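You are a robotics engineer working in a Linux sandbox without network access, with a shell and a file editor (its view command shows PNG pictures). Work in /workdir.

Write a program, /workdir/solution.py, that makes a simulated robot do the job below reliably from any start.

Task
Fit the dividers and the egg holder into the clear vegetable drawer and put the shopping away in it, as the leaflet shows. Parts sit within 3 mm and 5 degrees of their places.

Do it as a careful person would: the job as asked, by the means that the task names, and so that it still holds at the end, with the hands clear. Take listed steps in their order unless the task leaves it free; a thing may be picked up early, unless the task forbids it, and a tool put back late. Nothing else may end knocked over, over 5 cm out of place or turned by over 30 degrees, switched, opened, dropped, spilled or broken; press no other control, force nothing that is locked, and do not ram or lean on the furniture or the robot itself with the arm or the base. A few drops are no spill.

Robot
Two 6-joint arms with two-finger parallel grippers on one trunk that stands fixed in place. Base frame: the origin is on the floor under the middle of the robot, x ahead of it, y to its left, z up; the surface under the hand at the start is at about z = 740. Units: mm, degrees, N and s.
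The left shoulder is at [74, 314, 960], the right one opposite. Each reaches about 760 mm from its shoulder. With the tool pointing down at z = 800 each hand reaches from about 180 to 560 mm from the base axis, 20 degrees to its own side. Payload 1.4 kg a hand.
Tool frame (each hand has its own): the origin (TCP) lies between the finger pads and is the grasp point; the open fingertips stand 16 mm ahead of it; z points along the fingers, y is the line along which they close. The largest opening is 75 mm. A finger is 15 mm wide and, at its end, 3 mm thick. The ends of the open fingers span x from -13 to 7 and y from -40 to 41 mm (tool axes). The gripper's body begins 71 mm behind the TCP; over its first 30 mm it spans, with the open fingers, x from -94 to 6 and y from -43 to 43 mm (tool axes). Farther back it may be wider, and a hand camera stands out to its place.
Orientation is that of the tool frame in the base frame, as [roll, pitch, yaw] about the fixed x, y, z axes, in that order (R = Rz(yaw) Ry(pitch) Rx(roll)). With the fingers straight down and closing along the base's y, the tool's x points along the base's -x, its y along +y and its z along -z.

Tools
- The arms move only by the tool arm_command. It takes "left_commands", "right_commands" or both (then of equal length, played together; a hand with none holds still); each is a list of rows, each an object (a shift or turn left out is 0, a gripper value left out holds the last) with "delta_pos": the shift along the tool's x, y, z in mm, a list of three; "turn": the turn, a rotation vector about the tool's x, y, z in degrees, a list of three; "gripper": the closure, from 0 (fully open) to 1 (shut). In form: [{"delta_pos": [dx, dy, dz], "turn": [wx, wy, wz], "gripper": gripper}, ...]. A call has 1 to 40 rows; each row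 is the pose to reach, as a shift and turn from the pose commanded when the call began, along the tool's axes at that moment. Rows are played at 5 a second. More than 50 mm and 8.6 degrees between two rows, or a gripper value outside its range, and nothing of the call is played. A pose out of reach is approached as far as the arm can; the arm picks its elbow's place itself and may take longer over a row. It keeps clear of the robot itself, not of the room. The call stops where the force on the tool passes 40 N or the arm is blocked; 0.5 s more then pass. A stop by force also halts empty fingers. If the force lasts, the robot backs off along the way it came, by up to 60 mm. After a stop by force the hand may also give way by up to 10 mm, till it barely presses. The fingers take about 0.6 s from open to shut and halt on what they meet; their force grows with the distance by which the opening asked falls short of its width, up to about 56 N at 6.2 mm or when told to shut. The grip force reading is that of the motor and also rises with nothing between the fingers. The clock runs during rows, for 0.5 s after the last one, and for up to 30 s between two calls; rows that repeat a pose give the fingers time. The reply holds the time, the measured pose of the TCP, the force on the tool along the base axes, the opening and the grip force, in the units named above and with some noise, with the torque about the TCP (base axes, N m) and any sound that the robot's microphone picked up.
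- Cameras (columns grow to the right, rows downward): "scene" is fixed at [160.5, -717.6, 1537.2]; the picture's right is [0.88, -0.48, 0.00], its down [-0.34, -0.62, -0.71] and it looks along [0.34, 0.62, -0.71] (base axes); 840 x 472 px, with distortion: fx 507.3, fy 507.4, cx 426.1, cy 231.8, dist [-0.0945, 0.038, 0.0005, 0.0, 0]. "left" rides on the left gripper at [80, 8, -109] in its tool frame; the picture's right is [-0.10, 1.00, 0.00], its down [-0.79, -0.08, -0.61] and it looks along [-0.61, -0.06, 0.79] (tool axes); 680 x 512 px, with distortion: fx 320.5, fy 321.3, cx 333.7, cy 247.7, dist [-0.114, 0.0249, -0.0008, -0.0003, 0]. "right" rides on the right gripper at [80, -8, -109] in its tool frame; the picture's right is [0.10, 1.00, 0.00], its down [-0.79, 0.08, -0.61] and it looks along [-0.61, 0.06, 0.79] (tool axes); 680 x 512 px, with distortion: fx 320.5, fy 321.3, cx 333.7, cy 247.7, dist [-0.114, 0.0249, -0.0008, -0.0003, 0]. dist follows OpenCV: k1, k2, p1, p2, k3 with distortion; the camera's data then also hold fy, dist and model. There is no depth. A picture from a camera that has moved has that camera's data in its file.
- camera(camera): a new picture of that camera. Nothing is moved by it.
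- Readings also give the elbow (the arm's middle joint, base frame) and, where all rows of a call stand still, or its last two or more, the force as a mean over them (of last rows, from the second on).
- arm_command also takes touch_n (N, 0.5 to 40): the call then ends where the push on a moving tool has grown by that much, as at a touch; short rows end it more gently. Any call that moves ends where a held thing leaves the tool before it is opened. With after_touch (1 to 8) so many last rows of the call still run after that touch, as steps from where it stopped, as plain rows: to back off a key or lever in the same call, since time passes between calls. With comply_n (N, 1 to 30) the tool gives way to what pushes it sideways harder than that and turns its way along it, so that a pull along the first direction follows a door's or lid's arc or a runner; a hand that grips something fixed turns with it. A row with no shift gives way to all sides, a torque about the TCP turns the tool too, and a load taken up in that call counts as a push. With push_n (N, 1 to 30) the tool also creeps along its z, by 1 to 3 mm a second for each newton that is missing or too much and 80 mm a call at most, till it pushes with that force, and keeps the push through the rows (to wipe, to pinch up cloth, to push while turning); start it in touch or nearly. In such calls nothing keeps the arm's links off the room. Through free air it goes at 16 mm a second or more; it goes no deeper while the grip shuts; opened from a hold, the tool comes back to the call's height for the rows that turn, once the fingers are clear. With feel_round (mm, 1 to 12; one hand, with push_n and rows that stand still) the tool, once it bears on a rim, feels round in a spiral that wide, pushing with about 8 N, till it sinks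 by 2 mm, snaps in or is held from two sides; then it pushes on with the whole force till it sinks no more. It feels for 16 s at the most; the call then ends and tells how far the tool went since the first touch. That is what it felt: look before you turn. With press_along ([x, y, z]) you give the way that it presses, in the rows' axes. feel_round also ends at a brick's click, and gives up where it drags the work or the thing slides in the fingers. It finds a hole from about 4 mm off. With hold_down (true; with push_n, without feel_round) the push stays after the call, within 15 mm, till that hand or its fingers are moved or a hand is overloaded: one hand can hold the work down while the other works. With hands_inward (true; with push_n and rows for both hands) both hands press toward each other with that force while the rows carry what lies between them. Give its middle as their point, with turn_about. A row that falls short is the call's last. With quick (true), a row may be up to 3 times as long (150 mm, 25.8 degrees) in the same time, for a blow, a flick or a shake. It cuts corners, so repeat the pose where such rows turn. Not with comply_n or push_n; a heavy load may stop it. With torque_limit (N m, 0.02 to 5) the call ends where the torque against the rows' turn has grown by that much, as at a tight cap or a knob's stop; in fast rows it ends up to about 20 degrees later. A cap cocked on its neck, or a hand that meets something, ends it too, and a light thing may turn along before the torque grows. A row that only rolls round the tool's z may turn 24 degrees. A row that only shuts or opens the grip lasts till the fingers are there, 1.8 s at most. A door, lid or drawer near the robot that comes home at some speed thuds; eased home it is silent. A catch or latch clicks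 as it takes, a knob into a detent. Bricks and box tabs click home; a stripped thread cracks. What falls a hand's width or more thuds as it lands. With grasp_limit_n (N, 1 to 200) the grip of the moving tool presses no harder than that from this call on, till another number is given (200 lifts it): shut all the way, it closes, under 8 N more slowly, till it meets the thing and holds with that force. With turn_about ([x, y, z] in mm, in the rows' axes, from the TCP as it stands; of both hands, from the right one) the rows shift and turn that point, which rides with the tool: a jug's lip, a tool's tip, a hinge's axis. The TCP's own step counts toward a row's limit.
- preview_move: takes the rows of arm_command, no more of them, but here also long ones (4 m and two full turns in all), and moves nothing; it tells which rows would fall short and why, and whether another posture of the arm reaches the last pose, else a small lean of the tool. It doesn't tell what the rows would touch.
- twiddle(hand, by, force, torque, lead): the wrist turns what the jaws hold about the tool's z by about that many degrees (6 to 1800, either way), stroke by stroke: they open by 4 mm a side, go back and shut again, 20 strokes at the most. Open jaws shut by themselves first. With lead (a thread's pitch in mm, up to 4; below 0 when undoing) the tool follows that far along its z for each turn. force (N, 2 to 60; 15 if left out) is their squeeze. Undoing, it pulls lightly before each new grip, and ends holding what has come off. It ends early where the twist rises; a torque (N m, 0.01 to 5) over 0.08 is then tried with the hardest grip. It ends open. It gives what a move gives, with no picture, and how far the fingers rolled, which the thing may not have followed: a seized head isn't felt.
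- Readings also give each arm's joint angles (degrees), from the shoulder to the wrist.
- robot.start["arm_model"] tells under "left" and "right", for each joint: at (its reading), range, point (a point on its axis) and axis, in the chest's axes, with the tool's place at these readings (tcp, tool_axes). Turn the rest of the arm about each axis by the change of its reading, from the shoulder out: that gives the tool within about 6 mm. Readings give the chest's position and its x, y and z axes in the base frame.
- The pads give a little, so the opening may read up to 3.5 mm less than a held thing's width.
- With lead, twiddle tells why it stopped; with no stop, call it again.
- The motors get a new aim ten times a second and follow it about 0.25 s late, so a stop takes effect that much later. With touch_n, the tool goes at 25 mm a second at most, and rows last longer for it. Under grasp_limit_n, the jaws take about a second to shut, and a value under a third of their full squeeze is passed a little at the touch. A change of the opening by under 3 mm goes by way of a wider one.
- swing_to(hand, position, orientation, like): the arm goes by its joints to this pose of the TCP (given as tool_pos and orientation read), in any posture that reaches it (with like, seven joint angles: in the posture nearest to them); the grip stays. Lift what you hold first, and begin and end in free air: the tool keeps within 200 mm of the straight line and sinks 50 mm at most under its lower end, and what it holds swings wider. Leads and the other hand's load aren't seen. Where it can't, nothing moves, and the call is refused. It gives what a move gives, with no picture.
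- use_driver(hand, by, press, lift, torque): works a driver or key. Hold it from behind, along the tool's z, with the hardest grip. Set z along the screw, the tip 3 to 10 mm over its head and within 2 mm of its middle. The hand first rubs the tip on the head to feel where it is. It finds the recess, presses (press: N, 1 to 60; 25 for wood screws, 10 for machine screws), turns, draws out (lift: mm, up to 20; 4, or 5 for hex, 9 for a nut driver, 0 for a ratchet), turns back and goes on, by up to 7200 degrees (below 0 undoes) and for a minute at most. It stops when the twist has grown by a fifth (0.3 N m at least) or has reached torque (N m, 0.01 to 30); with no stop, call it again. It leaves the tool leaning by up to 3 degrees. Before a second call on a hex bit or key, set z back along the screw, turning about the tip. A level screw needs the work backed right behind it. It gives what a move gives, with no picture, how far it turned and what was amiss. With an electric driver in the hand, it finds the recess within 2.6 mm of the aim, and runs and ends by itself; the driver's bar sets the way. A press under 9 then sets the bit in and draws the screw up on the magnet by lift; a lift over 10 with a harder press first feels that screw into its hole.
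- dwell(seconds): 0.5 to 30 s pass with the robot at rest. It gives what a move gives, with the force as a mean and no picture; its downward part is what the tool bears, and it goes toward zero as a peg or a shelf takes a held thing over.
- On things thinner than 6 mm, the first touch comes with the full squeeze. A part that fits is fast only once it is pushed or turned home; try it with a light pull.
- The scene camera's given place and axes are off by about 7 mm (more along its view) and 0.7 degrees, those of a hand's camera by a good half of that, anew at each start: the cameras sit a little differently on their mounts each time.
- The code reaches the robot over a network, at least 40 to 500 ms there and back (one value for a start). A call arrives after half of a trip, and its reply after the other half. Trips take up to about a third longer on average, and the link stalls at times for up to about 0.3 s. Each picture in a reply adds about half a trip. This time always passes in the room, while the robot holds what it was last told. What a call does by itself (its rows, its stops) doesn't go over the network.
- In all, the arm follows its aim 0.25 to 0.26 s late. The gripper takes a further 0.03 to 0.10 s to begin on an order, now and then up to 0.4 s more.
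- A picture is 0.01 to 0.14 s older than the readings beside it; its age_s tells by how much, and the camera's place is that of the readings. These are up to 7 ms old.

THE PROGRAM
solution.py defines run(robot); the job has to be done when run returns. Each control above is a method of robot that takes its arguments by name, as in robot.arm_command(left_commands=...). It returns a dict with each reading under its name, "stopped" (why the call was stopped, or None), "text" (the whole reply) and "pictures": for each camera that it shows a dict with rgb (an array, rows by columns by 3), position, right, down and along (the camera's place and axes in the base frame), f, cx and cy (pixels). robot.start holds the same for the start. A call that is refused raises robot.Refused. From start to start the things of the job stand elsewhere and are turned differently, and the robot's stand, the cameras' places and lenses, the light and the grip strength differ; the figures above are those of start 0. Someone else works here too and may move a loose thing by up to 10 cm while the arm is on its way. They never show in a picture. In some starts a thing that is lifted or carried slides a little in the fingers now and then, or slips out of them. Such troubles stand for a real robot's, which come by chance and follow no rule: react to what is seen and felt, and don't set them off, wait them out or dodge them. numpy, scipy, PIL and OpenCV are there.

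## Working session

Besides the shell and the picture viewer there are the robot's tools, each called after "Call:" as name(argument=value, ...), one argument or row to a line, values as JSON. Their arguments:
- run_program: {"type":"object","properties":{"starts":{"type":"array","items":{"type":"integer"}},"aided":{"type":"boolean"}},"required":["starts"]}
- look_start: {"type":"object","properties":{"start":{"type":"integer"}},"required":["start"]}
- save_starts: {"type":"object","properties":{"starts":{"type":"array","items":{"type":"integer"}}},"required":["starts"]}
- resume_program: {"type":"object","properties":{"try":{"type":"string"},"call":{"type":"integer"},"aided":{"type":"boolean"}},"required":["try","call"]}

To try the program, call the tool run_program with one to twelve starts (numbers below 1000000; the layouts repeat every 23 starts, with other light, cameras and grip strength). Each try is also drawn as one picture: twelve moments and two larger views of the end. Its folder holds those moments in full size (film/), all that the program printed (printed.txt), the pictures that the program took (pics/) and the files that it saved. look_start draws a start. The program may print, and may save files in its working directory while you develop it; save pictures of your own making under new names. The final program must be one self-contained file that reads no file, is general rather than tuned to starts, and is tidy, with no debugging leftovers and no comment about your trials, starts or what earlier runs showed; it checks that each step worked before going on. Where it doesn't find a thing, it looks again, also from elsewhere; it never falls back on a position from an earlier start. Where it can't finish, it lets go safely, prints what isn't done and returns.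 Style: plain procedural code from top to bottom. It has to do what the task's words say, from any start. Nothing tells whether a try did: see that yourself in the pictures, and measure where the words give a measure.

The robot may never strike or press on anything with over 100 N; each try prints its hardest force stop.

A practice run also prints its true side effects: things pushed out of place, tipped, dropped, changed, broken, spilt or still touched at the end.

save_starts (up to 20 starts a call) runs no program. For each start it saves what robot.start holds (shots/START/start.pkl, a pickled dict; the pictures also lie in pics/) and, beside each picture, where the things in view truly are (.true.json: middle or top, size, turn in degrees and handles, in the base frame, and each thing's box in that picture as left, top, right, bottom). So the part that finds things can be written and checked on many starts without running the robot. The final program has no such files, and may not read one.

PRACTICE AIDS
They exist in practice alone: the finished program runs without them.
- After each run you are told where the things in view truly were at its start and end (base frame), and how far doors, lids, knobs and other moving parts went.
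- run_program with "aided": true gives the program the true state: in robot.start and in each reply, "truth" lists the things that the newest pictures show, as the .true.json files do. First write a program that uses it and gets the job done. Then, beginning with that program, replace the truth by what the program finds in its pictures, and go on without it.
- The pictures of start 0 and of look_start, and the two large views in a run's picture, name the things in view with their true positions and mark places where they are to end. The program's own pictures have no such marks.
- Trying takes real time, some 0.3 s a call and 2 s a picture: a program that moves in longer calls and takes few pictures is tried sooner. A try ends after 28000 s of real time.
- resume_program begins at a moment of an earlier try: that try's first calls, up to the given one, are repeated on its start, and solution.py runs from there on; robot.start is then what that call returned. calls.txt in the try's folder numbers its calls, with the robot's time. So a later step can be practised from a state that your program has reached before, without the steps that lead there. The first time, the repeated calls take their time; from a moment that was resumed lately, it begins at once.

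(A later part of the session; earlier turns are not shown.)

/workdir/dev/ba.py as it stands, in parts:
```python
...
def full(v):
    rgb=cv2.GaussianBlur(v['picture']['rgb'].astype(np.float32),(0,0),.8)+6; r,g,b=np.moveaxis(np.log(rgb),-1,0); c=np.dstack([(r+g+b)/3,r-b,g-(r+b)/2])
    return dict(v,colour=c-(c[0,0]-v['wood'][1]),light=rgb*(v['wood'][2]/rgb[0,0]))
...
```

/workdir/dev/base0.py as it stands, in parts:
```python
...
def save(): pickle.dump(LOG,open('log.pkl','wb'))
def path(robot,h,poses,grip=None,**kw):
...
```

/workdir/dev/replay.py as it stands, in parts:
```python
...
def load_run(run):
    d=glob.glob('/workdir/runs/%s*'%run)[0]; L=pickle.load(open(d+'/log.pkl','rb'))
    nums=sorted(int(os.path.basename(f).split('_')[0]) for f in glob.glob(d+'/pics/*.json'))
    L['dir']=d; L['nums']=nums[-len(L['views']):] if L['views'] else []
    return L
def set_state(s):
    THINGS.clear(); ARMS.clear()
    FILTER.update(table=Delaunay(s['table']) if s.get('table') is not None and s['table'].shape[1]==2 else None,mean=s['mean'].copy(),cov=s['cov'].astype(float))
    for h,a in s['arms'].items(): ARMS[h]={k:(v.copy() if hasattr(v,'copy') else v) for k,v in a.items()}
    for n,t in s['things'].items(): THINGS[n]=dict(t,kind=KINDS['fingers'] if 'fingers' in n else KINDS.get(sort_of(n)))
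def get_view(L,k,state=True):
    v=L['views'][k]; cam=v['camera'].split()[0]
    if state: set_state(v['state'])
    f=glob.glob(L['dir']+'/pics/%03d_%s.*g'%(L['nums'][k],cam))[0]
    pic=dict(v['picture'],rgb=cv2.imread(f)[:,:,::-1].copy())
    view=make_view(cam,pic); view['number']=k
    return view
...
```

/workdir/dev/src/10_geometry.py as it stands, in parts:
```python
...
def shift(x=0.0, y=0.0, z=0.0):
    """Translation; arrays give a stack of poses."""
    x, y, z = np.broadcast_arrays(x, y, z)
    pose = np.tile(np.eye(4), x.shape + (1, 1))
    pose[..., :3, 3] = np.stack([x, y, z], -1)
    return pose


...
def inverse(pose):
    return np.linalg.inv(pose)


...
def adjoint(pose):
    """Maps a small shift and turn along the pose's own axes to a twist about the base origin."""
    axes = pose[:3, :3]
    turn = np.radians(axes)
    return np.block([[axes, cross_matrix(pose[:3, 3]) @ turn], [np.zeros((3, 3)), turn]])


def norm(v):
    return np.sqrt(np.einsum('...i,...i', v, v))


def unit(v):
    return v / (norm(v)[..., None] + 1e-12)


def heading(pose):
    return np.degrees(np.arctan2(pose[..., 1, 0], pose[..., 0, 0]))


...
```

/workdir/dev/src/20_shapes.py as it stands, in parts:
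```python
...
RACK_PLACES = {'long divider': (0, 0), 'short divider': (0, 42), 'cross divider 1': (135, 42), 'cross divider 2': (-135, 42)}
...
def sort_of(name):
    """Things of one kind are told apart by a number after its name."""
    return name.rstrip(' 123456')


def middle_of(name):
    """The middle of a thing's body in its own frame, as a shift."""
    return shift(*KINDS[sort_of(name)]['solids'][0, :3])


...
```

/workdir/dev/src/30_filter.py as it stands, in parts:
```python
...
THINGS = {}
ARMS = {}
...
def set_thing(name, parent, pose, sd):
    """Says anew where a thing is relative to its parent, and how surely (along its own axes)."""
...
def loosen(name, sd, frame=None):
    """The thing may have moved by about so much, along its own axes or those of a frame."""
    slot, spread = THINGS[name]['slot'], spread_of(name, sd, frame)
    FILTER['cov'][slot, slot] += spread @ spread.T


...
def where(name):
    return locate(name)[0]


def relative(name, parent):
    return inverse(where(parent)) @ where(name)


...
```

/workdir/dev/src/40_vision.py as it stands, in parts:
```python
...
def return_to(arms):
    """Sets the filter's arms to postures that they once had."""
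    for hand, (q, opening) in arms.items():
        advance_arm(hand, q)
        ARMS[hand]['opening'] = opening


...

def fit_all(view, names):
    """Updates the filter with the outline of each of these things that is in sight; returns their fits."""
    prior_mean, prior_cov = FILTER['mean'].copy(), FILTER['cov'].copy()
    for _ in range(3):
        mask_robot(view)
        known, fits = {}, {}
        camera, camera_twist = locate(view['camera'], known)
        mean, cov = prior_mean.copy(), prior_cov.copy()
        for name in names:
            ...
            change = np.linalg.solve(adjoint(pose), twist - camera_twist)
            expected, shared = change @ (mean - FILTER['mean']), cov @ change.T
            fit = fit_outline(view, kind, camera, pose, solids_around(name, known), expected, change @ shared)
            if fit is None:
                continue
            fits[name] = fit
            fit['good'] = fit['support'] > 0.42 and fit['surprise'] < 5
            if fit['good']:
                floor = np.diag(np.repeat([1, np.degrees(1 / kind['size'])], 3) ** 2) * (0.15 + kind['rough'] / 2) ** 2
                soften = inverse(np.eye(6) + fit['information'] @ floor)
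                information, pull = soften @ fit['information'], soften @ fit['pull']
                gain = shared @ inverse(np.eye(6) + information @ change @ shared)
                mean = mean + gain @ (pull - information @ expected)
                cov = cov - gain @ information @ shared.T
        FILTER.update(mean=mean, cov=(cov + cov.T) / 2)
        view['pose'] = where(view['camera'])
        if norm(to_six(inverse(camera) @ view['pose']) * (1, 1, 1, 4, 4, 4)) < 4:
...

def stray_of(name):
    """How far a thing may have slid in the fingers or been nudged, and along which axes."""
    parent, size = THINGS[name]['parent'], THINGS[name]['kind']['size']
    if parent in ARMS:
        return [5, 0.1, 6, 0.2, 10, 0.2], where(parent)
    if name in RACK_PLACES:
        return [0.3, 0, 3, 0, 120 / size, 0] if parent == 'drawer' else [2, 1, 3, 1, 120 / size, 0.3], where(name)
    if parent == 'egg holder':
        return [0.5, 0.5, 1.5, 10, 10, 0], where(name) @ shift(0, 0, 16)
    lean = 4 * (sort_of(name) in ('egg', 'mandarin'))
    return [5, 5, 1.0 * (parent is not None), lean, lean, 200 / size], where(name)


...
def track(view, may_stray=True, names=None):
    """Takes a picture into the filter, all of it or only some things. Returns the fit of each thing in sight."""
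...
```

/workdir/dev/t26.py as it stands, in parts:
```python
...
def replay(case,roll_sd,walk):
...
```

```bash
cd /workdir && cat dev/src/30_filter.py; cat dev/replay.py; cat dev/debug.py | head -90
```

```text
# ---------------------------------------------------------------- the filter
# Its state is the error of each arm's readings and a small shift and turn of each thing. A thing
# hangs on a parent (nothing, a hand or another thing); the cameras are things without a shape.

FILTER = {}
THINGS = {}
ARMS = {}

# An arm's errors: joint offsets, sag per N m, and a part that changes with the posture.
OFFSET, SAG, PLAY = slice(0, 6), slice(6, 12), slice(12, 18)
PLAY_SD = np.array([0.07, 0.06, 0.06, 0.1, 0.1, 0.1])
ARM_SD = np.r_[0.8, 0.8, 0.8, 3, 3, 3, 0, 0.04, 0.07, 0.25, 0.3, 0, PLAY_SD]
USUAL_SAG = np.array([0, 0.06, 0, 0.55, 0.95, 0])
PLAY_REACH = 25.0
# How far friction keeps each motor behind its aim, and backlash each joint behind its motor.
FRICTION_LAG = np.array([0.15, 0.41, 0.29, 0.22, 0.21, 0.23])
BACKLASH = np.array([0.1, 0.04, 0.03, 0.01, 0.08, 0.05])


def add_state(sd):
    """Adds independent values to the state; returns where they are."""
    count = len(FILTER['mean'])
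    FILTER['mean'] = np.r_[FILTER['mean'], np.zeros(len(sd))]
    FILTER['cov'] = np.pad(FILTER['cov'], (0, len(sd)))
    where = slice(count, count + len(sd))
    FILTER['cov'][where, where] = np.diag(np.square(sd))
    return where


def snapshot():
    return dict(mean=FILTER['mean'].copy(), cov=FILTER['cov'].copy())


def set_thing(name, parent, pose, sd):
    """Says anew where a thing is relative to its parent, and how surely (along its own axes)."""
    if name not in THINGS:
        THINGS[name] = dict(kind=KINDS.get(sort_of(name)), slot=add_state(np.zeros(6)), moves=0)
    thing = THINGS[name]
    thing.update(parent=parent, base=pose)
    FILTER['mean'][thing['slot']] = 0
    FILTER['cov'][thing['slot']] = 0
    FILTER['cov'][:, thing['slot']] = 0
    loosen(name, sd)


def spread_of(name, sd, frame=None):
    """Shifts and turns along a thing's own axes that equal the given ones along those of a frame."""
    spread = np.diag(np.array(sd, float))
    return spread if frame is None else np.linalg.solve(adjoint(where(name)), adjoint(frame) @ spread)


def loosen(name, sd, frame=None):
    """The thing may have moved by about so much, along its own axes or those of a frame."""
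    slot, spread = THINGS[name]['slot'], spread_of(name, sd, frame)
    FILTER['cov'][slot, slot] += spread @ spread.T


def reading_error(hand, q):
    """How far the joints stand from their readings, and the torque that makes them sag."""
    errors = FILTER['mean'][ARMS[hand]['slot']]
    torque = gravity_torque(hand, q, ARMS[hand]['load'])
    kept = np.exp(-norm(q - ARMS[hand]['joints']) / PLAY_REACH)[..., None]
    return errors[OFFSET] + (USUAL_SAG + errors[SAG]) * torque + errors[PLAY] * kept, torque


def arm_base(hand):
    """Leads from where the arm is read to be to where its shoulder truly holds it."""
    return where(hand + ' shoulder') @ shift(*-SHOULDER[hand])


def true_tool(hand, q):
    return arm_base(hand) @ forward(hand, q + reading_error(hand, q)[0])


def joints_for(hand, tool):
    """Joint readings at which the tool truly has this pose (or these poses)."""
    true = backward(hand, inverse(arm_base(hand)) @ tool)
    return true - reading_error(hand, true - FILTER['mean'][ARMS[hand]['slot']][OFFSET])[0]


def take_reading(hand, tool):
    """Notes the joint angles that a reading of the tool's pose stands for."""
    arm = ARMS[hand]
    q = backward(hand, tool)
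    if np.isfinite(q).all():
        advance_arm(hand, q - BACKLASH * np.clip(np.nan_to_num(backward(hand, arm['aim']) - q) / FRICTION_LAG, -1, 1))


def advance_arm(hand, q):
    """Brings the filter to a new posture of the arm; what was known of the old one fades."""
    arm = ARMS[hand]
    kept = np.exp(-norm(q - arm['joints']) / PLAY_REACH)
    play = np.arange(arm['slot'].start, arm['slot'].stop)[PLAY]
    FILTER['mean'][play] *= kept
    FILTER['cov'][play] *= kept
    FILTER['cov'][:, play] *= kept
    FILTER['cov'][play, play] += (1 - kept ** 2) * PLAY_SD ** 2
    arm['joints'] = q


def locate(name, known=None):
    """The pose of a hand or thing in the base frame, and its twist for each value of the state."""
    known = {} if known is None else known
    if name in known:
        return known[name]
    pose, twist = np.eye(4), np.zeros((6, len(FILTER['mean'])))
    if name in ARMS:
        q = ARMS[name]['joints']
        error, torque = reading_error(name, q)
        links, axes = arm_links(name, q + error)
        pose, twist = locate(name + ' shoulder', known)
        links, twist = pose @ shift(*-SHOULDER[name]) @ np.array(links), twist.copy()
        joints = np.stack([adjoint(link)[:, 3:] @ axis for link, axis in zip(links, axes)], 1)
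        twist[:, ARMS[name]['slot']] = np.c_[joints, joints * torque, joints]
        pose = links[-1]
    elif name is not None:
        thing = THINGS[name]
        pose, twist = locate(thing['parent'], known)
        pose, twist = pose @ thing['base'] @ from_six(FILTER['mean'][thing['slot']]), twist.copy()
        twist[:, thing['slot']] += adjoint(pose)
    known[name] = pose, twist
    return known[name]


def where(name):
    return locate(name)[0]


def relative(name, parent):
    return inverse(where(parent)) @ where(name)


def doubt(name, other):
    """Standard deviation of a thing's pose relative to another one, along its own axes."""
    pose, twist = locate(name)
    change = np.linalg.solve(adjoint(pose), twist - locate(other)[1])
    return np.sqrt(np.diag(change @ FILTER['cov'] @ change.T).clip(0))


def hang_on(name, parent):
    """From now on the thing moves with another parent; what is known of its place is kept."""
    (pose, twist), (parent_pose, parent_twist) = locate(name), locate(parent)
    thing = THINGS[name]
    change = np.eye(len(FILTER['mean']))
    change[thing['slot']] = np.linalg.solve(adjoint(pose), twist - parent_twist)
    FILTER['cov'] = change @ FILTER['cov'] @ change.T
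    FILTER['mean'][thing['slot']] = 0
    thing.update(parent=parent, base=inverse(parent_pose) @ pose)


def unite(name, twin):
    """Two things are one and the same; the twin is forgotten."""
    (pose, twist), (twin_pose, twin_twist) = locate(name), locate(twin)
    change = np.linalg.solve(adjoint(pose), twist - twin_twist)
    shared = FILTER['cov'] @ change.T
    gain = shared @ inverse(change @ shared + np.diag(np.square([1, 1, 1, 0.3, 0.3, 0.3])))
    FILTER['mean'] += gain @ to_six(inverse(pose) @ twin_pose)
    FILTER['cov'] -= gain @ shared.T
    del THINGS[twin]


def read_pose(reply, hand):
    pose = shift(*reply[hand + '_tool_pos'])
    pose[:3, :3] = Rotation.from_euler('xyz', reply[hand + '_orientation'], degrees=True).as_matrix()
    return pose


def picture_pose(picture):
    u, _, v = np.linalg.svd(np.array([picture['right'], picture['down'], picture['along']]).T)
    pose = shift(*picture['position'])
    pose[:3, :3] = u @ v
    return pose


def start_filter(start):
    THINGS.clear()
    FILTER.update(mean=np.zeros(0), cov=np.zeros((0, 0)))
    set_thing('scene camera', None, picture_pose(start['pictures']['scene']), [5, 5, 9, 0.5, 0.5, 0.5])
    set_thing('stand', None, shift(60, 0, 960) @ spin(Y, -0.6), [8, 5, 3, 0.3, 0.5, 0.3])
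    for hand, side in SIDE.items():
        tool = read_pose(start, hand)
        q = backward(hand, tool)
        set_thing(hand + ' shoulder', 'stand', shift(0, 300 * side, 0), [3, 3, 2, 0.2, 0.2, 0])
        ARMS[hand] = dict(slot=add_state(ARM_SD), joints=q, aim=tool, droop=np.zeros(6),
                          opening=start[hand + '_grip_width'], holds=None, load=0.0, eased=tool)
        set_thing(hand + ' camera', hand, inverse(tool) @ picture_pose(start['pictures'][hand]), [3, 3, 5.5, 0.3, 0.3, 0.3])
        set_thing(hand + ' fingers', hand, np.eye(4), np.zeros(6))
        THINGS[hand + ' fingers']['kind'] = KINDS['fingers']


exec(open('/workdir/dev/lib.py').read())
import re
def load_run(run):
    d=glob.glob('/workdir/runs/%s*'%run)[0]; L=pickle.load(open(d+'/log.pkl','rb'))
    nums=sorted(int(os.path.basename(f).split('_')[0]) for f in glob.glob(d+'/pics/*.json'))
    L['dir']=d; L['nums']=nums[-len(L['views']):] if L['views'] else []
    return L
def set_state(s):
    THINGS.clear(); ARMS.clear()
    FILTER.update(table=Delaunay(s['table']) if s.get('table') is not None and s['table'].shape[1]==2 else None,mean=s['mean'].copy(),cov=s['cov'].astype(float))
    for h,a in s['arms'].items(): ARMS[h]={k:(v.copy() if hasattr(v,'copy') else v) for k,v in a.items()}
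    for n,t in s['things'].items(): THINGS[n]=dict(t,kind=KINDS['fingers'] if 'fingers' in n else KINDS.get(sort_of(n)))
def get_view(L,k,state=True):
    v=L['views'][k]; cam=v['camera'].split()[0]
    if state: set_state(v['state'])
    f=glob.glob(L['dir']+'/pics/%03d_%s.*g'%(L['nums'][k],cam))[0]
    pic=dict(v['picture'],rgb=cv2.imread(f)[:,:,::-1].copy())
    view=make_view(cam,pic); view['number']=k
    return view
if __name__=='__main__' and len(sys.argv)>2 and sys.argv[0].endswith('replay.py'):
    L=load_run(sys.argv[1]); ims=[]
    for k in map(int,sys.argv[2].split(',')):
        view=get_view(L,k); fits=track(view); DEBUG_FITS(view,fits)
        im=draw(view,fits,1.0,'nomask' not in sys.argv); cv2.putText(im,'v%d'%k,(5,20),0,.7,(255,255,255),2); ims.append(im)
    sheet(ims,int(sys.argv[3]) if len(sys.argv)>3 else 2)
import pickle as _pickle, time as _time
np.set_printoptions(suppress=True, precision=2, linewidth=220)
_LOG = dict(moves=[], plays=[], views=[], notes=[])
def DEBUG(*a, **k):
    if a and a[0] is not None:
        if '__OFFLINE__' in globals(): print(*a, **k)
        else:
            with open('debug.txt', 'a') as f: print(*a, **k, file=f)
def _state():
    return dict(table=FILTER['table'].points[FILTER['table'].convex_hull.ravel()] if FILTER.get('table') else None, mean=FILTER['mean'].copy(), cov=FILTER['cov'].astype(np.float32), arms={h: {k: (v.copy() if hasattr(v, 'copy') else v) for k, v in a.items()} for h, a in ARMS.items()},
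                things={n: {k: v for k, v in t.items() if k != 'kind'} for n, t in THINGS.items()})
def DEBUG_PLAY(hand, tools, gripper, options, reply):
    _LOG['plays'].append(dict(hand=hand, tools=tools, gripper=gripper, options=options, reply={k: v for k, v in reply.items() if k not in ('pictures', 'truth')}))
    extra = [l for l in reply['text'].split('\n') if any(w in l.lower() for w in ('sound', 'thud', 'click', 'crack', 'short', 'heard'))]
    if reply['stopped'] or extra: DEBUG('   call', len(_LOG['plays']), 't', reply['time_s'], reply['stopped'], extra)
def DEBUG_MOVE(hand, path, step):
    a = ARMS[hand]
    _LOG['moves'].append(dict(hand=hand, path=np.array(path), step=step, q=a['joints'].copy(), aim=backward(hand, a['aim']), droop=a['droop'].copy(), load=a['load'], play=len(_LOG['plays'])))
def DEBUG_VIEW(view, reply):
    view['number'] = len(_LOG['views'])
    _LOG['views'].append(dict(camera=view['camera'], picture={k: v for k, v in reply['pictures'][view['camera'].split()[0]].items() if k != 'rgb'}, truth=reply.get('truth'), state=_state(), play=len(_LOG['plays'])))
def DEBUG_FITS(view, fits, only=None):
    DEBUG('  v%s %s:' % (view.get('number'), view['camera'][0]), ' '.join('%s%s=%.2f/%.1f/%d' % ('' if f['good'] else '!', n[:3] + n[-1], f['support'], f['surprise'], f['count']) for n, f in fits.items() if not f['good'] or only is None or n in only))
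def DEBUG_PLAN(name, goals, plan):
    DEBUG('>>', name, 'to', goals and (goals['parent'] or 'stopover'), plan['hand'], 'cost %.1f' % plan['cost'], np.round(plan['parts'], 1), 'at', where(name)[:2, 3].round(), 'grasp', plan['grasp'][:3, 3], 'tilt %.0f' % (180 - slant(plan['grasp'])), 'call', len(_LOG['plays']), 'view', len(_LOG['views']), *(['PINCH', plan['values'], 'off pad %.1f' % plan['off_pad']] if 'values' in plan else []))
def DEBUG_END():
    if 'drawer' in THINGS: DEBUG('END', {n: in_place(n) for n in THINGS if sort_of(n) in GRIPS and not in_place(n)}, {n: np.round(np.r_[relative(n, 'drawer')[:3, 3], heading(relative(n, 'drawer')), slant(where(n))], 1).tolist() for n in THINGS if sort_of(n) in GRIPS})
    _LOG['end'] = _state(); _LOG['poses'] = {n: where(n) for n in THINGS}
    _pickle.dump(_LOG, open('log.pkl', 'wb')); import resource; print('cpu %.0f s, %.0f MB, calls %d, views %d' % (_time.process_time(), resource.getrusage(0).ru_maxrss / 1024, len(_LOG['plays']), len(_LOG['views'])))

_run = run
def run(robot):
    try:
        _run(robot)
    except Exception:
        import traceback; print(traceback.format_exc()[-900:]); DEBUG(traceback.format_exc())
    DEBUG_END()
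```

```bash
cd /workdir && cat > dev/t28.py <<'EOF'
# small dividers at stage 72 of first try: est vs truth in the drawer frame, plus the long divider's lengthwise position
exec(open('/workdir/dev/replay.py').read().split("if __name__")[0])
rows=[]
for d in sorted(sum([glob.glob('/workdir/runs/%s_start*'%r) for r in sys.argv[1].split(',')],[])):
    if not os.path.exists(d+'/log.pkl'): continue
    L=load_run(os.path.basename(d)); lines=open(d+'/debug.txt').read().split('\n')
    name=None
    for i,l in enumerate(lines):
        if l.startswith('>>'):
            name=l[3:].split(' to ')[0]; first=True; hand=l.split(' cost')[0].split()[-1]
        if name and 'divider' in name and 'long' not in name:
            if 'stage 45' in l and first:
                first=False
                ks=[int(re.match(r'  v(\d+)',x).group(1)) for x in lines[i-6:i] if re.match(r'  v\d+',x)]
                k=ks[-2]; v=L['views'][k]; off=np.array(l.split('[')[1].split(']')[0].split(),float)
                if not v['truth']: continue
                set_state(L['views'][k+1]['state'])
                for h in ARMS: ARMS[h]['joints']=v['state']['arms'][h]['joints']
                D=[x for x in v['truth'] if x['name']=='vegetable drawer']
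                if not D: continue
                D=D[0]; a=np.radians(D['yaw']+90); R=np.array([[np.cos(a),np.sin(a)],[-np.sin(a),np.cos(a)]])
                def tr(n):
                    W=(where(n)@shift(0,0,35))[:3,3]; ts=[x for x in v['truth'] if x['name']==sort_of(n)]
                    if not ts: return np.full(2,np.nan)
                    x=min(ts,key=lambda x:norm(np.array(x['centre'])-W))
                    return R@(np.array(x['centre'][:2])-D['centre'][:2])-(6,0)
                P=(relative(name,'drawer')@shift(0,0,35))[:2,3]; Q=relative('long divider','drawer')[:2,3]
                eye=relative(v['camera'],'drawer')[:3,3]
                rows.append([int(os.path.basename(d)[9:]),hand=='left',*P,*(tr(name)-P),Q[1],tr('long divider')[1],*eye,off[2::3].max()>5,off[1],off[4],*(where('drawer')[:2,3]-D['centre'][:2]-6*R[0])])
rows=np.array(rows,float); np.save('/workdir/dev/t28.npy',rows)
np.set_printoptions(suppress=True,precision=1,linewidth=200)
for nm,m in (('short',rows[:,2]>0),('left cross',(rows[:,2]<0)&(rows[:,3]>0)),('right cross',(rows[:,2]<0)&(rows[:,3]<0))):
    for h in (1,0):
        r=rows[m&(rows[:,1]==h)]
        if len(r): print(nm,'left' if h else 'right',len(r),'e',np.nanmean(r[:,4:6],0),'sd',np.nanstd(r[:,4:6],0),'eye',r[:,8:11].mean(0),'fails',r[:,11].sum(),'off after',r[r[:,11]==0][:,12:14].mean(0))
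print('long y est, truth, diff sd',np.nanstd(rows[:,6]),np.nanstd(rows[:,7]),np.nanmean(rows[:,7]-rows[:,6]),np.nanstd(rows[:,7]-rows[:,6]))
print(rows[rows[:,11]>0][:,:14])
EOF
python3 dev/t28.py 020,023,025,026 2>&1 | tail -30
```

```text
short left 4 e [0.3 0.3] sd [0.6 1.2] eye [ -95.1 -297.8  277.8] fails 0.0 off after [0.3 0.6]
short right 27 e [ 0.2 -0.5] sd [1. 1.] eye [-108.8  195.9  280.3] fails 2.0 off after [-0.4 -0.5]
left cross left 14 e [-0.4  0.3] sd [0.9 1. ] eye [-167.3 -176.3  271.2] fails 1.0 off after [0.5 0.4]
left cross right 17 e [ 0.7 -0.1] sd [0.9 0.7] eye [-179.2  303.5  292.9] fails 1.0 off after [-0.  -0.1]
right cross left 5 e [ 0.  -0.1] sd [0.9 1.1] eye [-161.6 -301.   269.5] fails 1.0 off after [-0.2  0.1]
right cross right 25 e [ 0.1 -0.3] sd [0.7 0.7] eye [-143.   189.4  273.9] fails 0.0 off after [-0.1 -0.1]
long y est, truth, diff sd 0.7380602398220325 0.9299158879255479 -0.13751259046788053 0.7269228265522547
[[  91.     0.    80.   -50.1   -0.4    0.3   -0.7    0.2 -118.3  201.9  317.3    1.     1.7    2.2]
 [ 104.     0.   -39.5   63.3    0.5   -0.3   -0.4    0.  -144.1  328.5  359.4    1.     3.8    2.9]
 [  99.     0.    80.8  -51.3   -0.     1.3    0.7    0.7 -175.8  186.   266.4    1.     0.3    0.3]
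 [ 106.     1.   -38.4   62.7   -2.3    1.2   -0.7   -0.5 -184.9 -162.9  271.8    1.     1.4    1.2]
 [ 111.     1.   -38.9  -62.6    0.9   -1.4    1.1    1.  -152.3 -305.3  277.2    1.     0.1    1.1]]
```

```bash
cd /workdir && cat > dev/t29.py <<'EOF'
exec(open('/workdir/dev/replay.py').read().split("if __name__")[0])
L=load_run(sys.argv[1]); name=sys.argv[2]
for k in range(int(sys.argv[3]),int(sys.argv[4])):
    v=L['views'][k]; view=get_view(L,k); fits=track(view)
    D=[x for x in v['truth'] if x['name']=='vegetable drawer']; ts=[x for x in v['truth'] if x['name']==sort_of(name)]
    if not D or not ts: print(k,'-'); continue
    D=D[0]; a=np.radians(D['yaw']+90); R=np.array([[np.cos(a),np.sin(a)],[-np.sin(a),np.cos(a)]])
    W=(where(name)@shift(0,0,35))[:3,3]; x=min(ts,key=lambda x:norm(np.array(x['centre'])-W))
    p=R@(np.array(x['centre'][:2])-D['centre'][:2])-(6,0); P=relative(name,'drawer')@shift(0,0,35)
    print(k,v['camera'][0],'est',P[:3,3].round(1),'yaw %.1f'%heading(P),'true',p.round(1),x['centre'][2]-740,x['yaw']-D['yaw']-90,'t',x['tilt'],'e',(p-P[:2,3]).round(1),'drawer abs',(where('drawer')[:2,3]-D['centre'][:2]-6*R[0]).round(1),'inhand',relative(name,THINGS[name]['parent'])[:3,3].round(1),' '.join('%s=%.2f/%.1f/%d'%(n[:3],f['support'],f['surprise'],f['count']) for n,f in fits.items() if n in('drawer',name)))
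EOF
python3 dev/t29.py 026_start111 "cross divider 1" 43 79 2>&1 | grep -v strays | cut -c1-210
```

```text
43 l est [-212.4  120.2   40. ] yaw 90.3 true [-213.  118.] 40.0 -90.0 t 0 e [-0.6 -2.2] drawer abs [-11.6  -5. ] inhand [135.8  41.8   4.5] dra=0.81/2.1/162 cro=0.84/1.3/51
44 l est [-212.8  120.1   40. ] yaw 89.9 true [-213.  118.] 40.0 -90.0 t 0 e [-0.2 -2.1] drawer abs [-11.5  -4.9] inhand [135.7  42.2   4.5] dra=0.81/1.5/147 cro=0.97/1.1/54
45 l est [-38.2 -63.2 128.4] yaw -179.8 true [-37. -63.] 128.0 0.0 t 0 e [1.2 0.2] drawer abs [-11.4  -4.7] inhand [17.9  0.  54.2] dra=0.84/1.9/138
46 r est [-38.3 -62.7 127.2] yaw 179.4 true [-37. -63.] 128.0 0.0 t 0 e [ 1.3 -0.3] drawer abs [-11.3  -4.8] inhand [18.1  0.6 55.5] dra=0.54/0.5/164 cro=0.69/2.4/78
47 r est [-38.6 -62.7 124.9] yaw 179.7 true [-38. -64.] 127.0 1.0 t 1 e [ 0.6 -1.3] drawer abs [-11.2  -4.9] inhand [18.3  0.8 55.8] dra=0.55/0.7/173 cro=0.74/1.4/78
48 r est [-38.9 -62.6 110. ] yaw 179.9 true [-38. -64.] 112.0 2.0 t 1 e [ 0.9 -1.4] drawer abs [-11.1  -5. ] inhand [18.3  1.  56.1] dra=0.56/0.9/174 cro=0.73/1.6/84
49 r est [-36.9 -62.4  92.6] yaw 179.9 true [-36. -63.] 95.0 2.0 t 5 e [ 0.9 -0.6] drawer abs [-11.   -4.9] inhand [21.   1.2 53.9] dra=0.54/0.6/171 cro=0.75/1.6/72
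50 l est [-40.2 -61.5 118.3] yaw -179.8 true [-40. -62.] 120.0 2.0 t 2 e [ 0.2 -0.5] drawer abs [-11.   -4.8] inhand [21.1  1.3 53.8] dra=0.82/0.8/130
51 r est [-40.6 -61.3 117.4] yaw -179.8 true [-40. -62.] 120.0 2.0 t 2 e [ 0.6 -0.7] drawer abs [-11.   -4.9] inhand [21.9  1.6 54.5] dra=0.54/2.0/175 cro=0.72/1.5/85
52 r est [-39.9 -63.2 124.2] yaw -180.0 true [-39. -65.] 127.0 2.0 t 1 e [ 0.9 -1.8] drawer abs [-10.8  -5.1] inhand [21.7  1.6 54.3] dra=0.55/1.4/172 cro=0.74/0.7/80
53 r est [-38.1 -63.9 124.5] yaw -179.9 true [-37. -66.] 127.0 2.0 t 1 e [ 1.1 -2.1] drawer abs [-10.8  -5.2] inhand [22.1  1.5 54.5] dra=0.54/0.9/169 cro=0.75/1.4/81
54 r est [-37.7 -64.7 112.5] yaw -179.6 true [-36. -66.] 115.0 2.0 t 1 e [ 1.7 -1.3] drawer abs [-10.8  -5.3] inhand [21.7  1.6 54.4] dra=0.56/0.9/170 cro=0.74/1.3/79
55 r est [-34.8 -65.2  96.7] yaw -179.7 true [-34. -67.] 100.0 2.0 t 2 e [ 0.8 -1.8] drawer abs [-10.6  -5.3] inhand [21.   1.7 54.2] dra=0.55/1.1/172 cro=0.75/1.9/73
56 l est [-39.9 -63.6 117.2] yaw -179.9 true [-39. -65.] 119.0 2.0 t 3 e [ 0.9 -1.4] drawer abs [-10.7  -5. ] inhand [21.   1.8 54. ] dra=0.83/1.9/127
57 r est [-40.4 -63.5 116.8] yaw -179.8 true [-39. -65.] 119.0 2.0 t 3 e [ 1.4 -1.5] drawer abs [-10.7  -5. ] inhand [21.8  1.9 54.2] dra=0.56/2.4/175 cro=0.76/1.0/82
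58 r est [-37.  -59.6 126.1] yaw -179.6 true [-35. -61.] 128.0 2.0 t 2 e [ 2.  -1.4] drawer abs [-10.7  -5.1] inhand [22.   1.9 54.5] dra=0.56/0.6/175 cro=0.75/0.9/78
59 r est [-38.3 -59.9 108.6] yaw -179.7 true [-36. -61.] 110.0 2.0 t 2 e [ 2.3 -1.1] drawer abs [-10.7  -5.1] inhand [21.7  1.9 54.4] dra=0.56/0.9/176 cro=0.77/1.4/77
60 r est [-36.3 -61.3  87.9] yaw -179.7 true [-35. -62.] 90.0 2.0 t 2 e [ 1.3 -0.7] drawer abs [-10.8  -5.1] inhand [21.3  2.  54.5] dra=0.55/0.7/169 cro=0.77/1.3/71
61 l est [-39.8 -63.  123.4] yaw -179.7 true [-39. -64.] 125.0 2.0 t 2 e [ 0.8 -1. ] drawer abs [-11.1  -5. ] inhand [21.7  2.  54.4] dra=0.81/1.5/135
62 r est [-39.  -63.1 123.5] yaw -179.6 true [-39. -64.] 125.0 2.0 t 2 e [ 0.  -0.9] drawer abs [-11.3  -5.1] inhand [21.3  1.9 54.4] dra=0.71/2.1/132 cro=0.77/1.0/84
63 r est [-38.9 -61.2 123.6] yaw -179.7 true [-39. -62.] 125.0 2.0 t 1 e [-0.1 -0.8] drawer abs [-11.5  -5.1] inhand [21.8  1.8 54.5] dra=0.72/0.7/136 cro=0.77/1.6/85
64 r est [-38.4 -61.6 126.2] yaw -179.6 true [-39. -63.] 128.0 2.0 t 2 e [-0.6 -1.4] drawer abs [-11.5  -5.1] inhand [21.8  1.7 54.5] dra=0.71/0.8/138 cro=0.78/0.8/82
65 r est [-39.4 -61.6 108.6] yaw -179.5 true [-39. -62.] 111.0 2.0 t 2 e [ 0.4 -0.4] drawer abs [-11.5  -5.1] inhand [21.5  1.8 54.9] dra=0.73/0.8/142 cro=0.75/1.2/81
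66 r est [-38.8 -62.7  93.3] yaw 179.6 true [-39. -64.] 97.0 1.0 t 4 e [-0.2 -1.3] drawer abs [-11.2  -5.1] inhand [23.8  1.8 53. ] dra=0.69/0.9/153 cro=0.77/4.7/76
67 l est [-39.8 -61.2 115.8] yaw -179.6 true [-40. -62.] 118.0 2.0 t 2 e [-0.2 -0.8] drawer abs [-11.4  -5. ] inhand [23.8  1.8 52.8] dra=0.81/1.0/132
68 r est [-40.  -61.2 115.5] yaw -179.5 true [-40. -62.] 118.0 2.0 t 2 e [-0.  -0.8] drawer abs [-11.4  -5. ] inhand [24.3  1.9 52.9] dra=0.72/1.3/141 cro=0.78/0.5/84
69 r est [-38.3 -65.8 123.1] yaw -179.3 true [-39. -67.] 126.0 2.0 t 2 e [-0.7 -1.2] drawer abs [-11.5  -5.1] inhand [24.7  1.8 52.8] dra=0.72/1.1/140 cro=0.77/1.3/85
70 r est [-37.7 -66.  124.1] yaw -179.6 true [-38. -67.] 126.0 2.0 t 2 e [-0.3 -1. ] drawer abs [-11.5  -5.1] inhand [25.   1.7 52.9] dra=0.72/0.8/144 cro=0.74/1.1/85
71 r est [-37.7 -65.4 109.9] yaw -179.6 true [-38. -66.] 112.0 2.0 t 2 e [-0.3 -0.6] drawer abs [-11.5  -5.1] inhand [24.5  1.7 52.6] dra=0.73/0.7/144 cro=0.76/1.8/83
72 r est [-34.5 -68.   96.7] yaw -179.7 true [-34. -69.] 100.0 2.0 t 2 e [ 0.5 -1. ] drawer abs [-11.2  -5.2] inhand [23.4  1.8 52.5] dra=0.70/0.9/158 cro=0.78/2.5/77
73 l est [-42.4 -61.9 116.2] yaw 179.9 true [-42. -63.] 117.0 1.0 t 3 e [ 0.4 -1.1] drawer abs [-11.2  -4.9] inhand [23.3  1.9 52.4] dra=0.81/1.7/132
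74 r est [-42.2 -62.  115.1] yaw 179.8 true [-42. -63.] 117.0 1.0 t 3 e [ 0.2 -1. ] drawer abs [-11.3  -5. ] inhand [23.8  1.9 53.3] dra=0.72/1.2/123 cro=0.81/1.0/83
75 r est [-38.8 -58.8 125. ] yaw -179.5 true [-39. -59.] 127.0 2.0 t 2 e [-0.2 -0.2] drawer abs [-11.3  -5.1] inhand [24.2  1.8 53.2] dra=0.72/0.9/134 cro=0.74/1.3/85
76 r est [-39.  -57.  107.6] yaw -179.6 true [-39. -58.] 109.0 2.0 t 2 e [ 0. -1.] drawer abs [-11.3  -5.2] inhand [24.2  1.8 53.3] dra=0.71/0.9/141 cro=0.80/0.9/82
77 r est [-38.8 -58.7  80.2] yaw -180.0 true [-39. -61.] 83.0 1.0 t 2 e [-0.2 -2.3] drawer abs [-11.4  -5.2] inhand [24.2  1.8 53.6] dra=0.69/0.7/144 cro=0.79/1.1/73
78 r est [-38.7 -61.5  38.6] yaw -179.7 true [-39. -62.] 39.0 1.0 t 0 e [-0.3 -0.5] drawer abs [-11.4  -5.2] inhand [-38.6 -61.9   3.6] dra=0.70/0.7/149 cro=0.74/2.3/65
```

```bash
cd /workdir && cat > dev/t30.py <<'EOF'
# replays the first try of each divider insertion with other priors; errors against the truth
exec(open('/workdir/dev/replay.py').read().split("if __name__")[0])
src=open('/workdir/dev/src/40_vision.py').read()
fa=src[src.index('def fit_all'):src.index('def stray_of')]
old="floor = np.diag(np.repeat([1, np.degrees(1 / kind['size'])], 3) ** 2) * (0.15 + kind['rough'] / 2) ** 2"
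assert old in fa
exec(fa.replace(old,old+"; floor=floor+extra(kind,camera,pose,name)"))
P={}
def extra(kind,camera,pose,name):
    if name not in RACK_PLACES: return 0
    eye=(inverse(pose@middle_of(name))@camera)[:3,3]; s=unit(eye); a=np.outer(s,s)
    C=np.zeros((6,6)); C[:3,:3]=a*(P['depth']*norm(eye)/kind['size'])**2; C[3:,3:]=(np.eye(3)-a)*(P['rot']*norm(eye)/kind['size']**2*57.3)**2
    A=adjoint(middle_of(name)); A=np.linalg.solve(adjoint(np.eye(4)),A)
    return A@C@A.T
VAR=[dict(y=.3,yaw=.5,wy=.1,wyaw=.2,depth=0,rot=0),dict(y=.15,yaw=.2,wy=0,wyaw=0,depth=0,rot=0),dict(y=.3,yaw=.5,wy=.1,wyaw=.2,depth=.3,rot=.3),dict(y=.15,yaw=.2,wy=0,wyaw=0,depth=.3,rot=.3),dict(y=.15,yaw=.2,wy=0,wyaw=0,depth=.8,rot=.8),dict(y=.15,yaw=.2,wy=0,wyaw=0,depth=.3,rot=.3,own=1)]
DEBUG=lambda *a,**k:None
rows=[]
for d in sorted(sum([glob.glob('/workdir/runs/%s_start*'%r) for r in sys.argv[1].split(',')],[])):
    if not os.path.exists(d+'/log.pkl'): continue
    L=load_run(os.path.basename(d)); lines=open(d+'/debug.txt').read().split('\n'); name=None
    for i,l in enumerate(lines):
        if l.startswith('>>'): name=l[3:].split(' to ')[0]; ks=None; hand=l.split(' cost')[0].split()[-1]
        if not name or 'divider' not in name: continue
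        if 'gripped' in l: ks=[]
        if 'SETBACK' in l or 'AGAIN' in l: ks=None
        if ks is None: continue
        if re.match(r'  v\d+',l): ks.append(int(re.match(r'  v(\d+)',l).group(1)))
        if 'stage 45' in l:
            seq,ks=ks[:-1],None
            v=L['views'][seq[-1]]; D=[x for x in v['truth'] if x['name']=='vegetable drawer']; ts=[x for x in v['truth'] if x['name']==sort_of(name)]
            if not D or not ts: continue
            D=D[0]; a=np.radians(D['yaw']+90); R=np.array([[np.cos(a),np.sin(a)],[-np.sin(a),np.cos(a)]])
            views=[get_view(L,k) for k in seq]; out=[]
            for p in VAR:
                P.update(p); set_state(L['views'][seq[0]]['state']); T=THINGS[name]
                set_thing(name,hand,T['base'],np.zeros(6)); loosen(name,[1.4,p['y'],1.8,.15,2.9,p['yaw']],where(hand))
                for n,view in enumerate(views):
                    return_to(view['arms'])
                    if n>1:
                        loosen('drawer',[.3,.3,0,0,0,.08]) if not p.get('own') else None; loosen(name,np.array([1,p['wy'],1.5,.04,2.5,p['wyaw']])/3,where(hand))
                    track(view)
                W=(where(name)@shift(0,0,35))[:3,3]; x=min(ts,key=lambda x:norm(np.array(x['centre'])-W))
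                t=R@(np.array(x['centre'][:2])-D['centre'][:2])-(6,0); Q=relative(name,'drawer')@shift(0,0,35); ax=0 if 'long' in name else 1
                out.append([t[ax]-Q[ax,3],t[1-ax]-Q[1-ax,3],(x['yaw']-D['yaw']-90-heading(Q)+45)%90-45,x['centre'][2]-740-Q[2,3]])
            rows.append((name[0],out))
    del L
pickle.dump(rows,open('/workdir/dev/t30_%s.pkl'%sys.argv[1],'wb'))
for c in 'lsc':
    r=np.array([o for n,o in rows if n==c]); print(c,len(r))
    for j,p in enumerate(VAR): print('  ',list(p.values()),'rms',np.sqrt((r[:,j]**2).mean(0)).round(2),'max',abs(r[:,j]).max(0).round(1))
EOF
(time python3 dev/t30.py 023,025 > /tmp/a.txt 2>&1) 2>&1 | grep real & python3 dev/t30.py 026,020 > /tmp/b.txt 2>&1; wait; cat /tmp/a.txt /tmp/b.txt
```

```text
real	2m49.244s
l 16
   [0.3, 0.5, 0.1, 0.2, 0, 0] rms [1.78 0.89 0.58 1.21] max [6.6 2.  1.2 3.6]
   [0.15, 0.2, 0, 0, 0, 0] rms [2.17 1.65 0.5  1.21] max [8.3 6.  1.  3.8]
   [0.3, 0.5, 0.1, 0.2, 0.3, 0.3] rms [1.78 0.79 0.58 1.18] max [6.7 1.8 1.2 3.5]
   [0.15, 0.2, 0, 0, 0.3, 0.3] rms [1.54 0.8  0.51 0.99] max [5.6 1.8 1.  2.5]
   [0.15, 0.2, 0, 0, 0.8, 0.8] rms [1.56 0.92 0.52 0.99] max [5.6 2.7 1.1 2.5]
   [0.15, 0.2, 0, 0, 0.3, 0.3, 1] rms [1.52 0.8  0.51 0.98] max [5.5 1.9 1.  2.4]
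s 14
   [0.3, 0.5, 0.1, 0.2, 0, 0] rms [1.06 1.02 0.5  0.74] max [1.8 2.9 0.8 1.2]
   [0.15, 0.2, 0, 0, 0, 0] rms [1.14 1.05 0.45 0.74] max [1.9 2.8 0.8 1.2]
   [0.3, 0.5, 0.1, 0.2, 0.3, 0.3] rms [1.13 1.02 0.46 0.71] max [1.8 2.8 0.9 1.3]
   [0.15, 0.2, 0, 0, 0.3, 0.3] rms [1.16 1.03 0.46 0.7 ] max [1.9 2.8 0.8 1.3]
   [0.15, 0.2, 0, 0, 0.8, 0.8] rms [1.17 1.01 0.46 0.71] max [1.8 2.6 0.8 1.3]
   [0.15, 0.2, 0, 0, 0.3, 0.3, 1] rms [1.03 1.   0.45 0.7 ] max [1.8 2.8 0.8 1.3]
c 28
   [0.3, 0.5, 0.1, 0.2, 0, 0] rms [0.96 0.92 0.51 0.68] max [2.6 1.8 1.2 1.5]
   [0.15, 0.2, 0, 0, 0, 0] rms [0.89 0.91 0.41 0.64] max [2.5 1.9 0.9 1.4]
   [0.3, 0.5, 0.1, 0.2, 0.3, 0.3] rms [0.82 0.86 0.48 0.65] max [2.5 1.7 1.  1.6]
   [0.15, 0.2, 0, 0, 0.3, 0.3] rms [0.83 0.82 0.4  0.64] max [2.4 1.7 0.9 1.8]
   [0.15, 0.2, 0, 0, 0.8, 0.8] rms [0.77 0.76 0.41 0.61] max [2.1 1.6 0.9 1.9]
   [0.15, 0.2, 0, 0, 0.3, 0.3, 1] rms [0.83 0.82 0.4  0.64] max [2.2 1.7 0.8 1.9]
l 17
   [0.3, 0.5, 0.1, 0.2, 0, 0] rms [0.51 0.96 0.43 0.57] max [1.  2.  1.  1.1]
   [0.15, 0.2, 0, 0, 0, 0] rms [0.55 0.95 0.51 0.55] max [1.4 2.  1.4 1.1]
   [0.3, 0.5, 0.1, 0.2, 0.3, 0.3] rms [0.52 0.95 0.38 0.63] max [1.  2.1 0.9 1.1]
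   [0.15, 0.2, 0, 0, 0.3, 0.3] rms [0.53 0.99 0.52 0.56] max [1.1 2.1 1.5 1.1]
   [0.15, 0.2, 0, 0, 0.8, 0.8] rms [0.64 0.93 0.52 0.61] max [1.2 2.5 1.6 1.2]
   [0.15, 0.2, 0, 0, 0.3, 0.3, 1] rms [0.54 0.88 0.52 0.56] max [1.  2.  1.5 1.1]
s 17
   [0.3, 0.5, 0.1, 0.2, 0, 0] rms [1.35 1.1  0.5  0.45] max [2.6 1.9 1.3 0.7]
   [0.15, 0.2, 0, 0, 0, 0] rms [1.37 1.12 0.45 0.42] max [2.5 1.9 1.3 1.1]
   [0.3, 0.5, 0.1, 0.2, 0.3, 0.3] rms [1.44 1.09 0.46 0.5 ] max [2.7 2.  1.4 0.9]
   [0.15, 0.2, 0, 0, 0.3, 0.3] rms [1.45 1.1  0.47 0.44] max [2.8 2.  1.4 0.8]
   [0.15, 0.2, 0, 0, 0.8, 0.8] rms [1.47 1.12 0.47 0.5 ] max [2.8 2.1 1.4 0.9]
   [0.15, 0.2, 0, 0, 0.3, 0.3, 1] rms [1.4  1.1  0.47 0.49] max [2.7 2.  1.3 0.9]
c 33
   [0.3, 0.5, 0.1, 0.2, 0, 0] rms [1.05 0.94 0.75 0.97] max [1.8 2.1 2.  3.6]
   [0.15, 0.2, 0, 0, 0, 0] rms [1.08 0.98 0.51 0.95] max [1.8 1.9 1.  3.5]
   [0.3, 0.5, 0.1, 0.2, 0.3, 0.3] rms [1.03 1.02 0.64 0.86] max [1.9 2.3 1.5 3.1]
   [0.15, 0.2, 0, 0, 0.3, 0.3] rms [1.04 0.92 0.53 0.7 ] max [2.  1.8 1.1 1.7]
   [0.15, 0.2, 0, 0, 0.8, 0.8] rms [1.06 0.9  0.53 0.72] max [2.3 2.  1.2 2. ]
   [0.15, 0.2, 0, 0, 0.3, 0.3, 1] rms [1.04 0.9  0.53 0.7 ] max [2.2 1.8 1.2 1.7]
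```

```bash
cd /workdir && cat dev/slips.py; for r in 016 019 020 023 025 026; do python3 dev/slips.py $r 2>&1 | cut -c1-170; done; for r in 016 019 020 023 025 026; do ls -d runs/${r}_* | wc -l; done
```

```text
import pickle,glob,sys,numpy as np
for d in sorted(glob.glob('/workdir/runs/%s*/log.pkl'%sys.argv[1])):
    L=pickle.load(open(d,'rb'))
    for i,p in enumerate(L['plays']):
        if p['reply']['stopped']:
            h=p['hand']; pos=np.array(p['reply'][h+'_tool_pos'])
            before=[v for v in L['views'] if v['play']<=i][-1]; after=[v for v in L['views'] if v['play']>i][:3]
            gp=np.array(L['plays'][i-1]['reply'][h+'_tool_pos'])
            held=after[0]['state']['things'] if after else {}
            lost=[n for n,t in held.items() if t.get('lost')]
            odd=[(x['name'],x['centre'],x['tilt']) for v in after[-1:] for x in v['truth'] or [] if np.hypot(*(np.array(x['centre'][:2])-pos[:2]))<60]
            print(d.split('/')[3],'call',i+1,p['reply']['stopped'][:60][14:],'rise %.0f'%(pos[2]-gp[2]),lost,pos.round(),odd)
016_start0 call 259  2 (right hand): the held thing left the tool; rise -1 [] [ 662. -185.  768.] [('mandarin', [697.0, -173.0, 760.0], 0)]
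016_start0 call 318  4 (right hand): the held thing left the tool; rise 9 ['mandarin 3'] [ 686. -148.  872.] [('mandarin', [714.0, -152.0, 760.0], 0)]
016_start0 call 341  4 (right hand): the held thing left the tool; rise 24 ['mandarin 3'] [ 701. -167.  792.] [('mandarin', [713.0, -150.0, 760.0], 0)]
016_start0 call 459  9 (right hand): the held thing left the tool; rise 92 [] [ 464. -555.  897.] []
016_start3 call 420  6 (right hand): the held thing left the tool; rise 40 [] [ 674. -505.  858.] []
019_start51 call 44  9 (left hand): the held thing left the tool;  rise 82 ['long divider'] [350.  12. 891.] []
019_start51 call 499  9 (left hand): the held thing left the tool;  rise 77 ['long divider'] [568.  44. 884.] [('brown egg', [531.0, 51.0, 782.0], 5)]
020_start46 call 152  8 (left hand): the held thing left the tool;  rise 60 ['egg 4'] [703. 364. 829.] [('brown egg', [706.0, 356.0, 768.0], 0)]
020_start47 call 224  9 (left hand): the held thing left the tool;  rise 65 ['egg 3'] [659. 247. 831.] [('brown egg', [662.0, 251.0, 768.0], 0)]
020_start48 call 256  9 (left hand): the held thing left the tool;  rise 86 ['egg 1'] [553. 171. 866.] [('brown egg', [548.0, 174.0, 778.0], 26)]
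020_start52 call 313  11 (right hand): the held thing left the tool rise 8 ['mandarin 2'] [ 710. -564.  795.] [('mandarin', [743.0, -571.0, 760.0], 0)]
020_start56 call 429  15 (right hand): the held thing left the tool rise 91 ['radish 1'] [499.  67. 904.] [('brown egg', [480.0, 31.0, 782.0], 6)]
020_start59 call 313  5 (right hand): the held thing left the tool; rise 6 ['mandarin 4'] [ 588. -529.  779.] [('mandarin', [610.0, -534.0, 760.0], 0)]
020_start66 call 329  5 (right hand): the held thing left the tool; rise 8 ['mandarin 3'] [ 759. -452.  780.] [('mandarin', [790.0, -462.0, 760.0], 0)]
020_start66 call 391  8 (right hand): the held thing left the tool; rise 70 ['bottle 1'] [ 653. -374.  894.] []
023_start77 call 233  6 (left hand): the held thing left the tool;  rise 48 ['egg 3'] [471. 545. 825.] []
023_start82 call 307  12 (right hand): the held thing left the tool rise 80 ['mandarin 1'] [ 529. -396.  903.] [('mandarin', [479.0, -383.0, 766.0], 123)]
023_start82 call 355  15 (right hand): the held thing left the tool rise 92 ['mandarin 4'] [ 567. -245.  914.] [('mandarin', [555.0, -187.0, 769.0], 98)]
023_start89 call 333  6 (right hand): the held thing left the tool; rise 8 ['mandarin 4'] [ 763. -474.  779.] [('mandarin', [780.0, -464.0, 760.0], 0)]
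023_start89 call 370  8 (right hand): the held thing left the tool; rise 75 ['rice cake 2'] [ 372. -597.  843.] []
025_start101 call 433  7 (right hand): the held thing left the tool; rise 51 ['bottle 2'] [ 748. -357.  832.] []
025_start101 call 470  6 (right hand): the held thing left the tool; rise 50 ['bottle 2'] [ 386. -539.  834.] []
025_start103 call 606  15 (right hand): the force on the tool change rise -53 [] [308. -30. 848.] []
025_start104 call 223  8 (left hand): the held thing left the tool;  rise 59 ['egg 4'] [597. 447. 840.] [('brown egg', [596.0, 443.0, 768.0], 0)]
025_start95 call 315  9 (right hand): the held thing left the tool; rise 87 ['rice cake 2'] [ 303. -582.  857.] []
025_start95 call 361  10 (left hand): the held thing left the tool; rise 65 ['radish 1'] [418. 252. 884.] []
025_start96 call 236  6 (left hand): the held thing left the tool;  rise 48 ['egg 4'] [422. 528. 816.] [('brown egg', [425.0, 530.0, 767.0], 24)]
025_start97 call 360  4 (right hand): the held thing left the tool; rise -2 ['rice cake 1'] [ 698. -471.  757.] []
026_start106 call 94  10 (left hand): the held thing left the tool; rise 89 ['cross divider 2'] [251. -65. 891.] [('cross divider', [276.0, -62.0, 764.0], 90)]
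026_start107 call 130  10 (left hand): the held thing left the tool; rise 92 ['egg holder'] [386. 321. 875.] [('egg holder', [383.0, 324.0, 765.0], 0)]
026_start107 call 159  8 (left hand): the held thing left the tool;  rise 65 ['egg 6'] [650. 392. 829.] [('brown egg', [649.0, 391.0, 768.0], 0)]
026_start107 call 354  9 (right hand): the held thing left the tool; rise 83 ['rice cake 2'] [ 446. -391.  847.] []
026_start125 call 271  18 (right hand): the held thing left the tool rise 72 ['mandarin 2'] [ 502. -282.  891.] []
8
12
9
8
8
8
```

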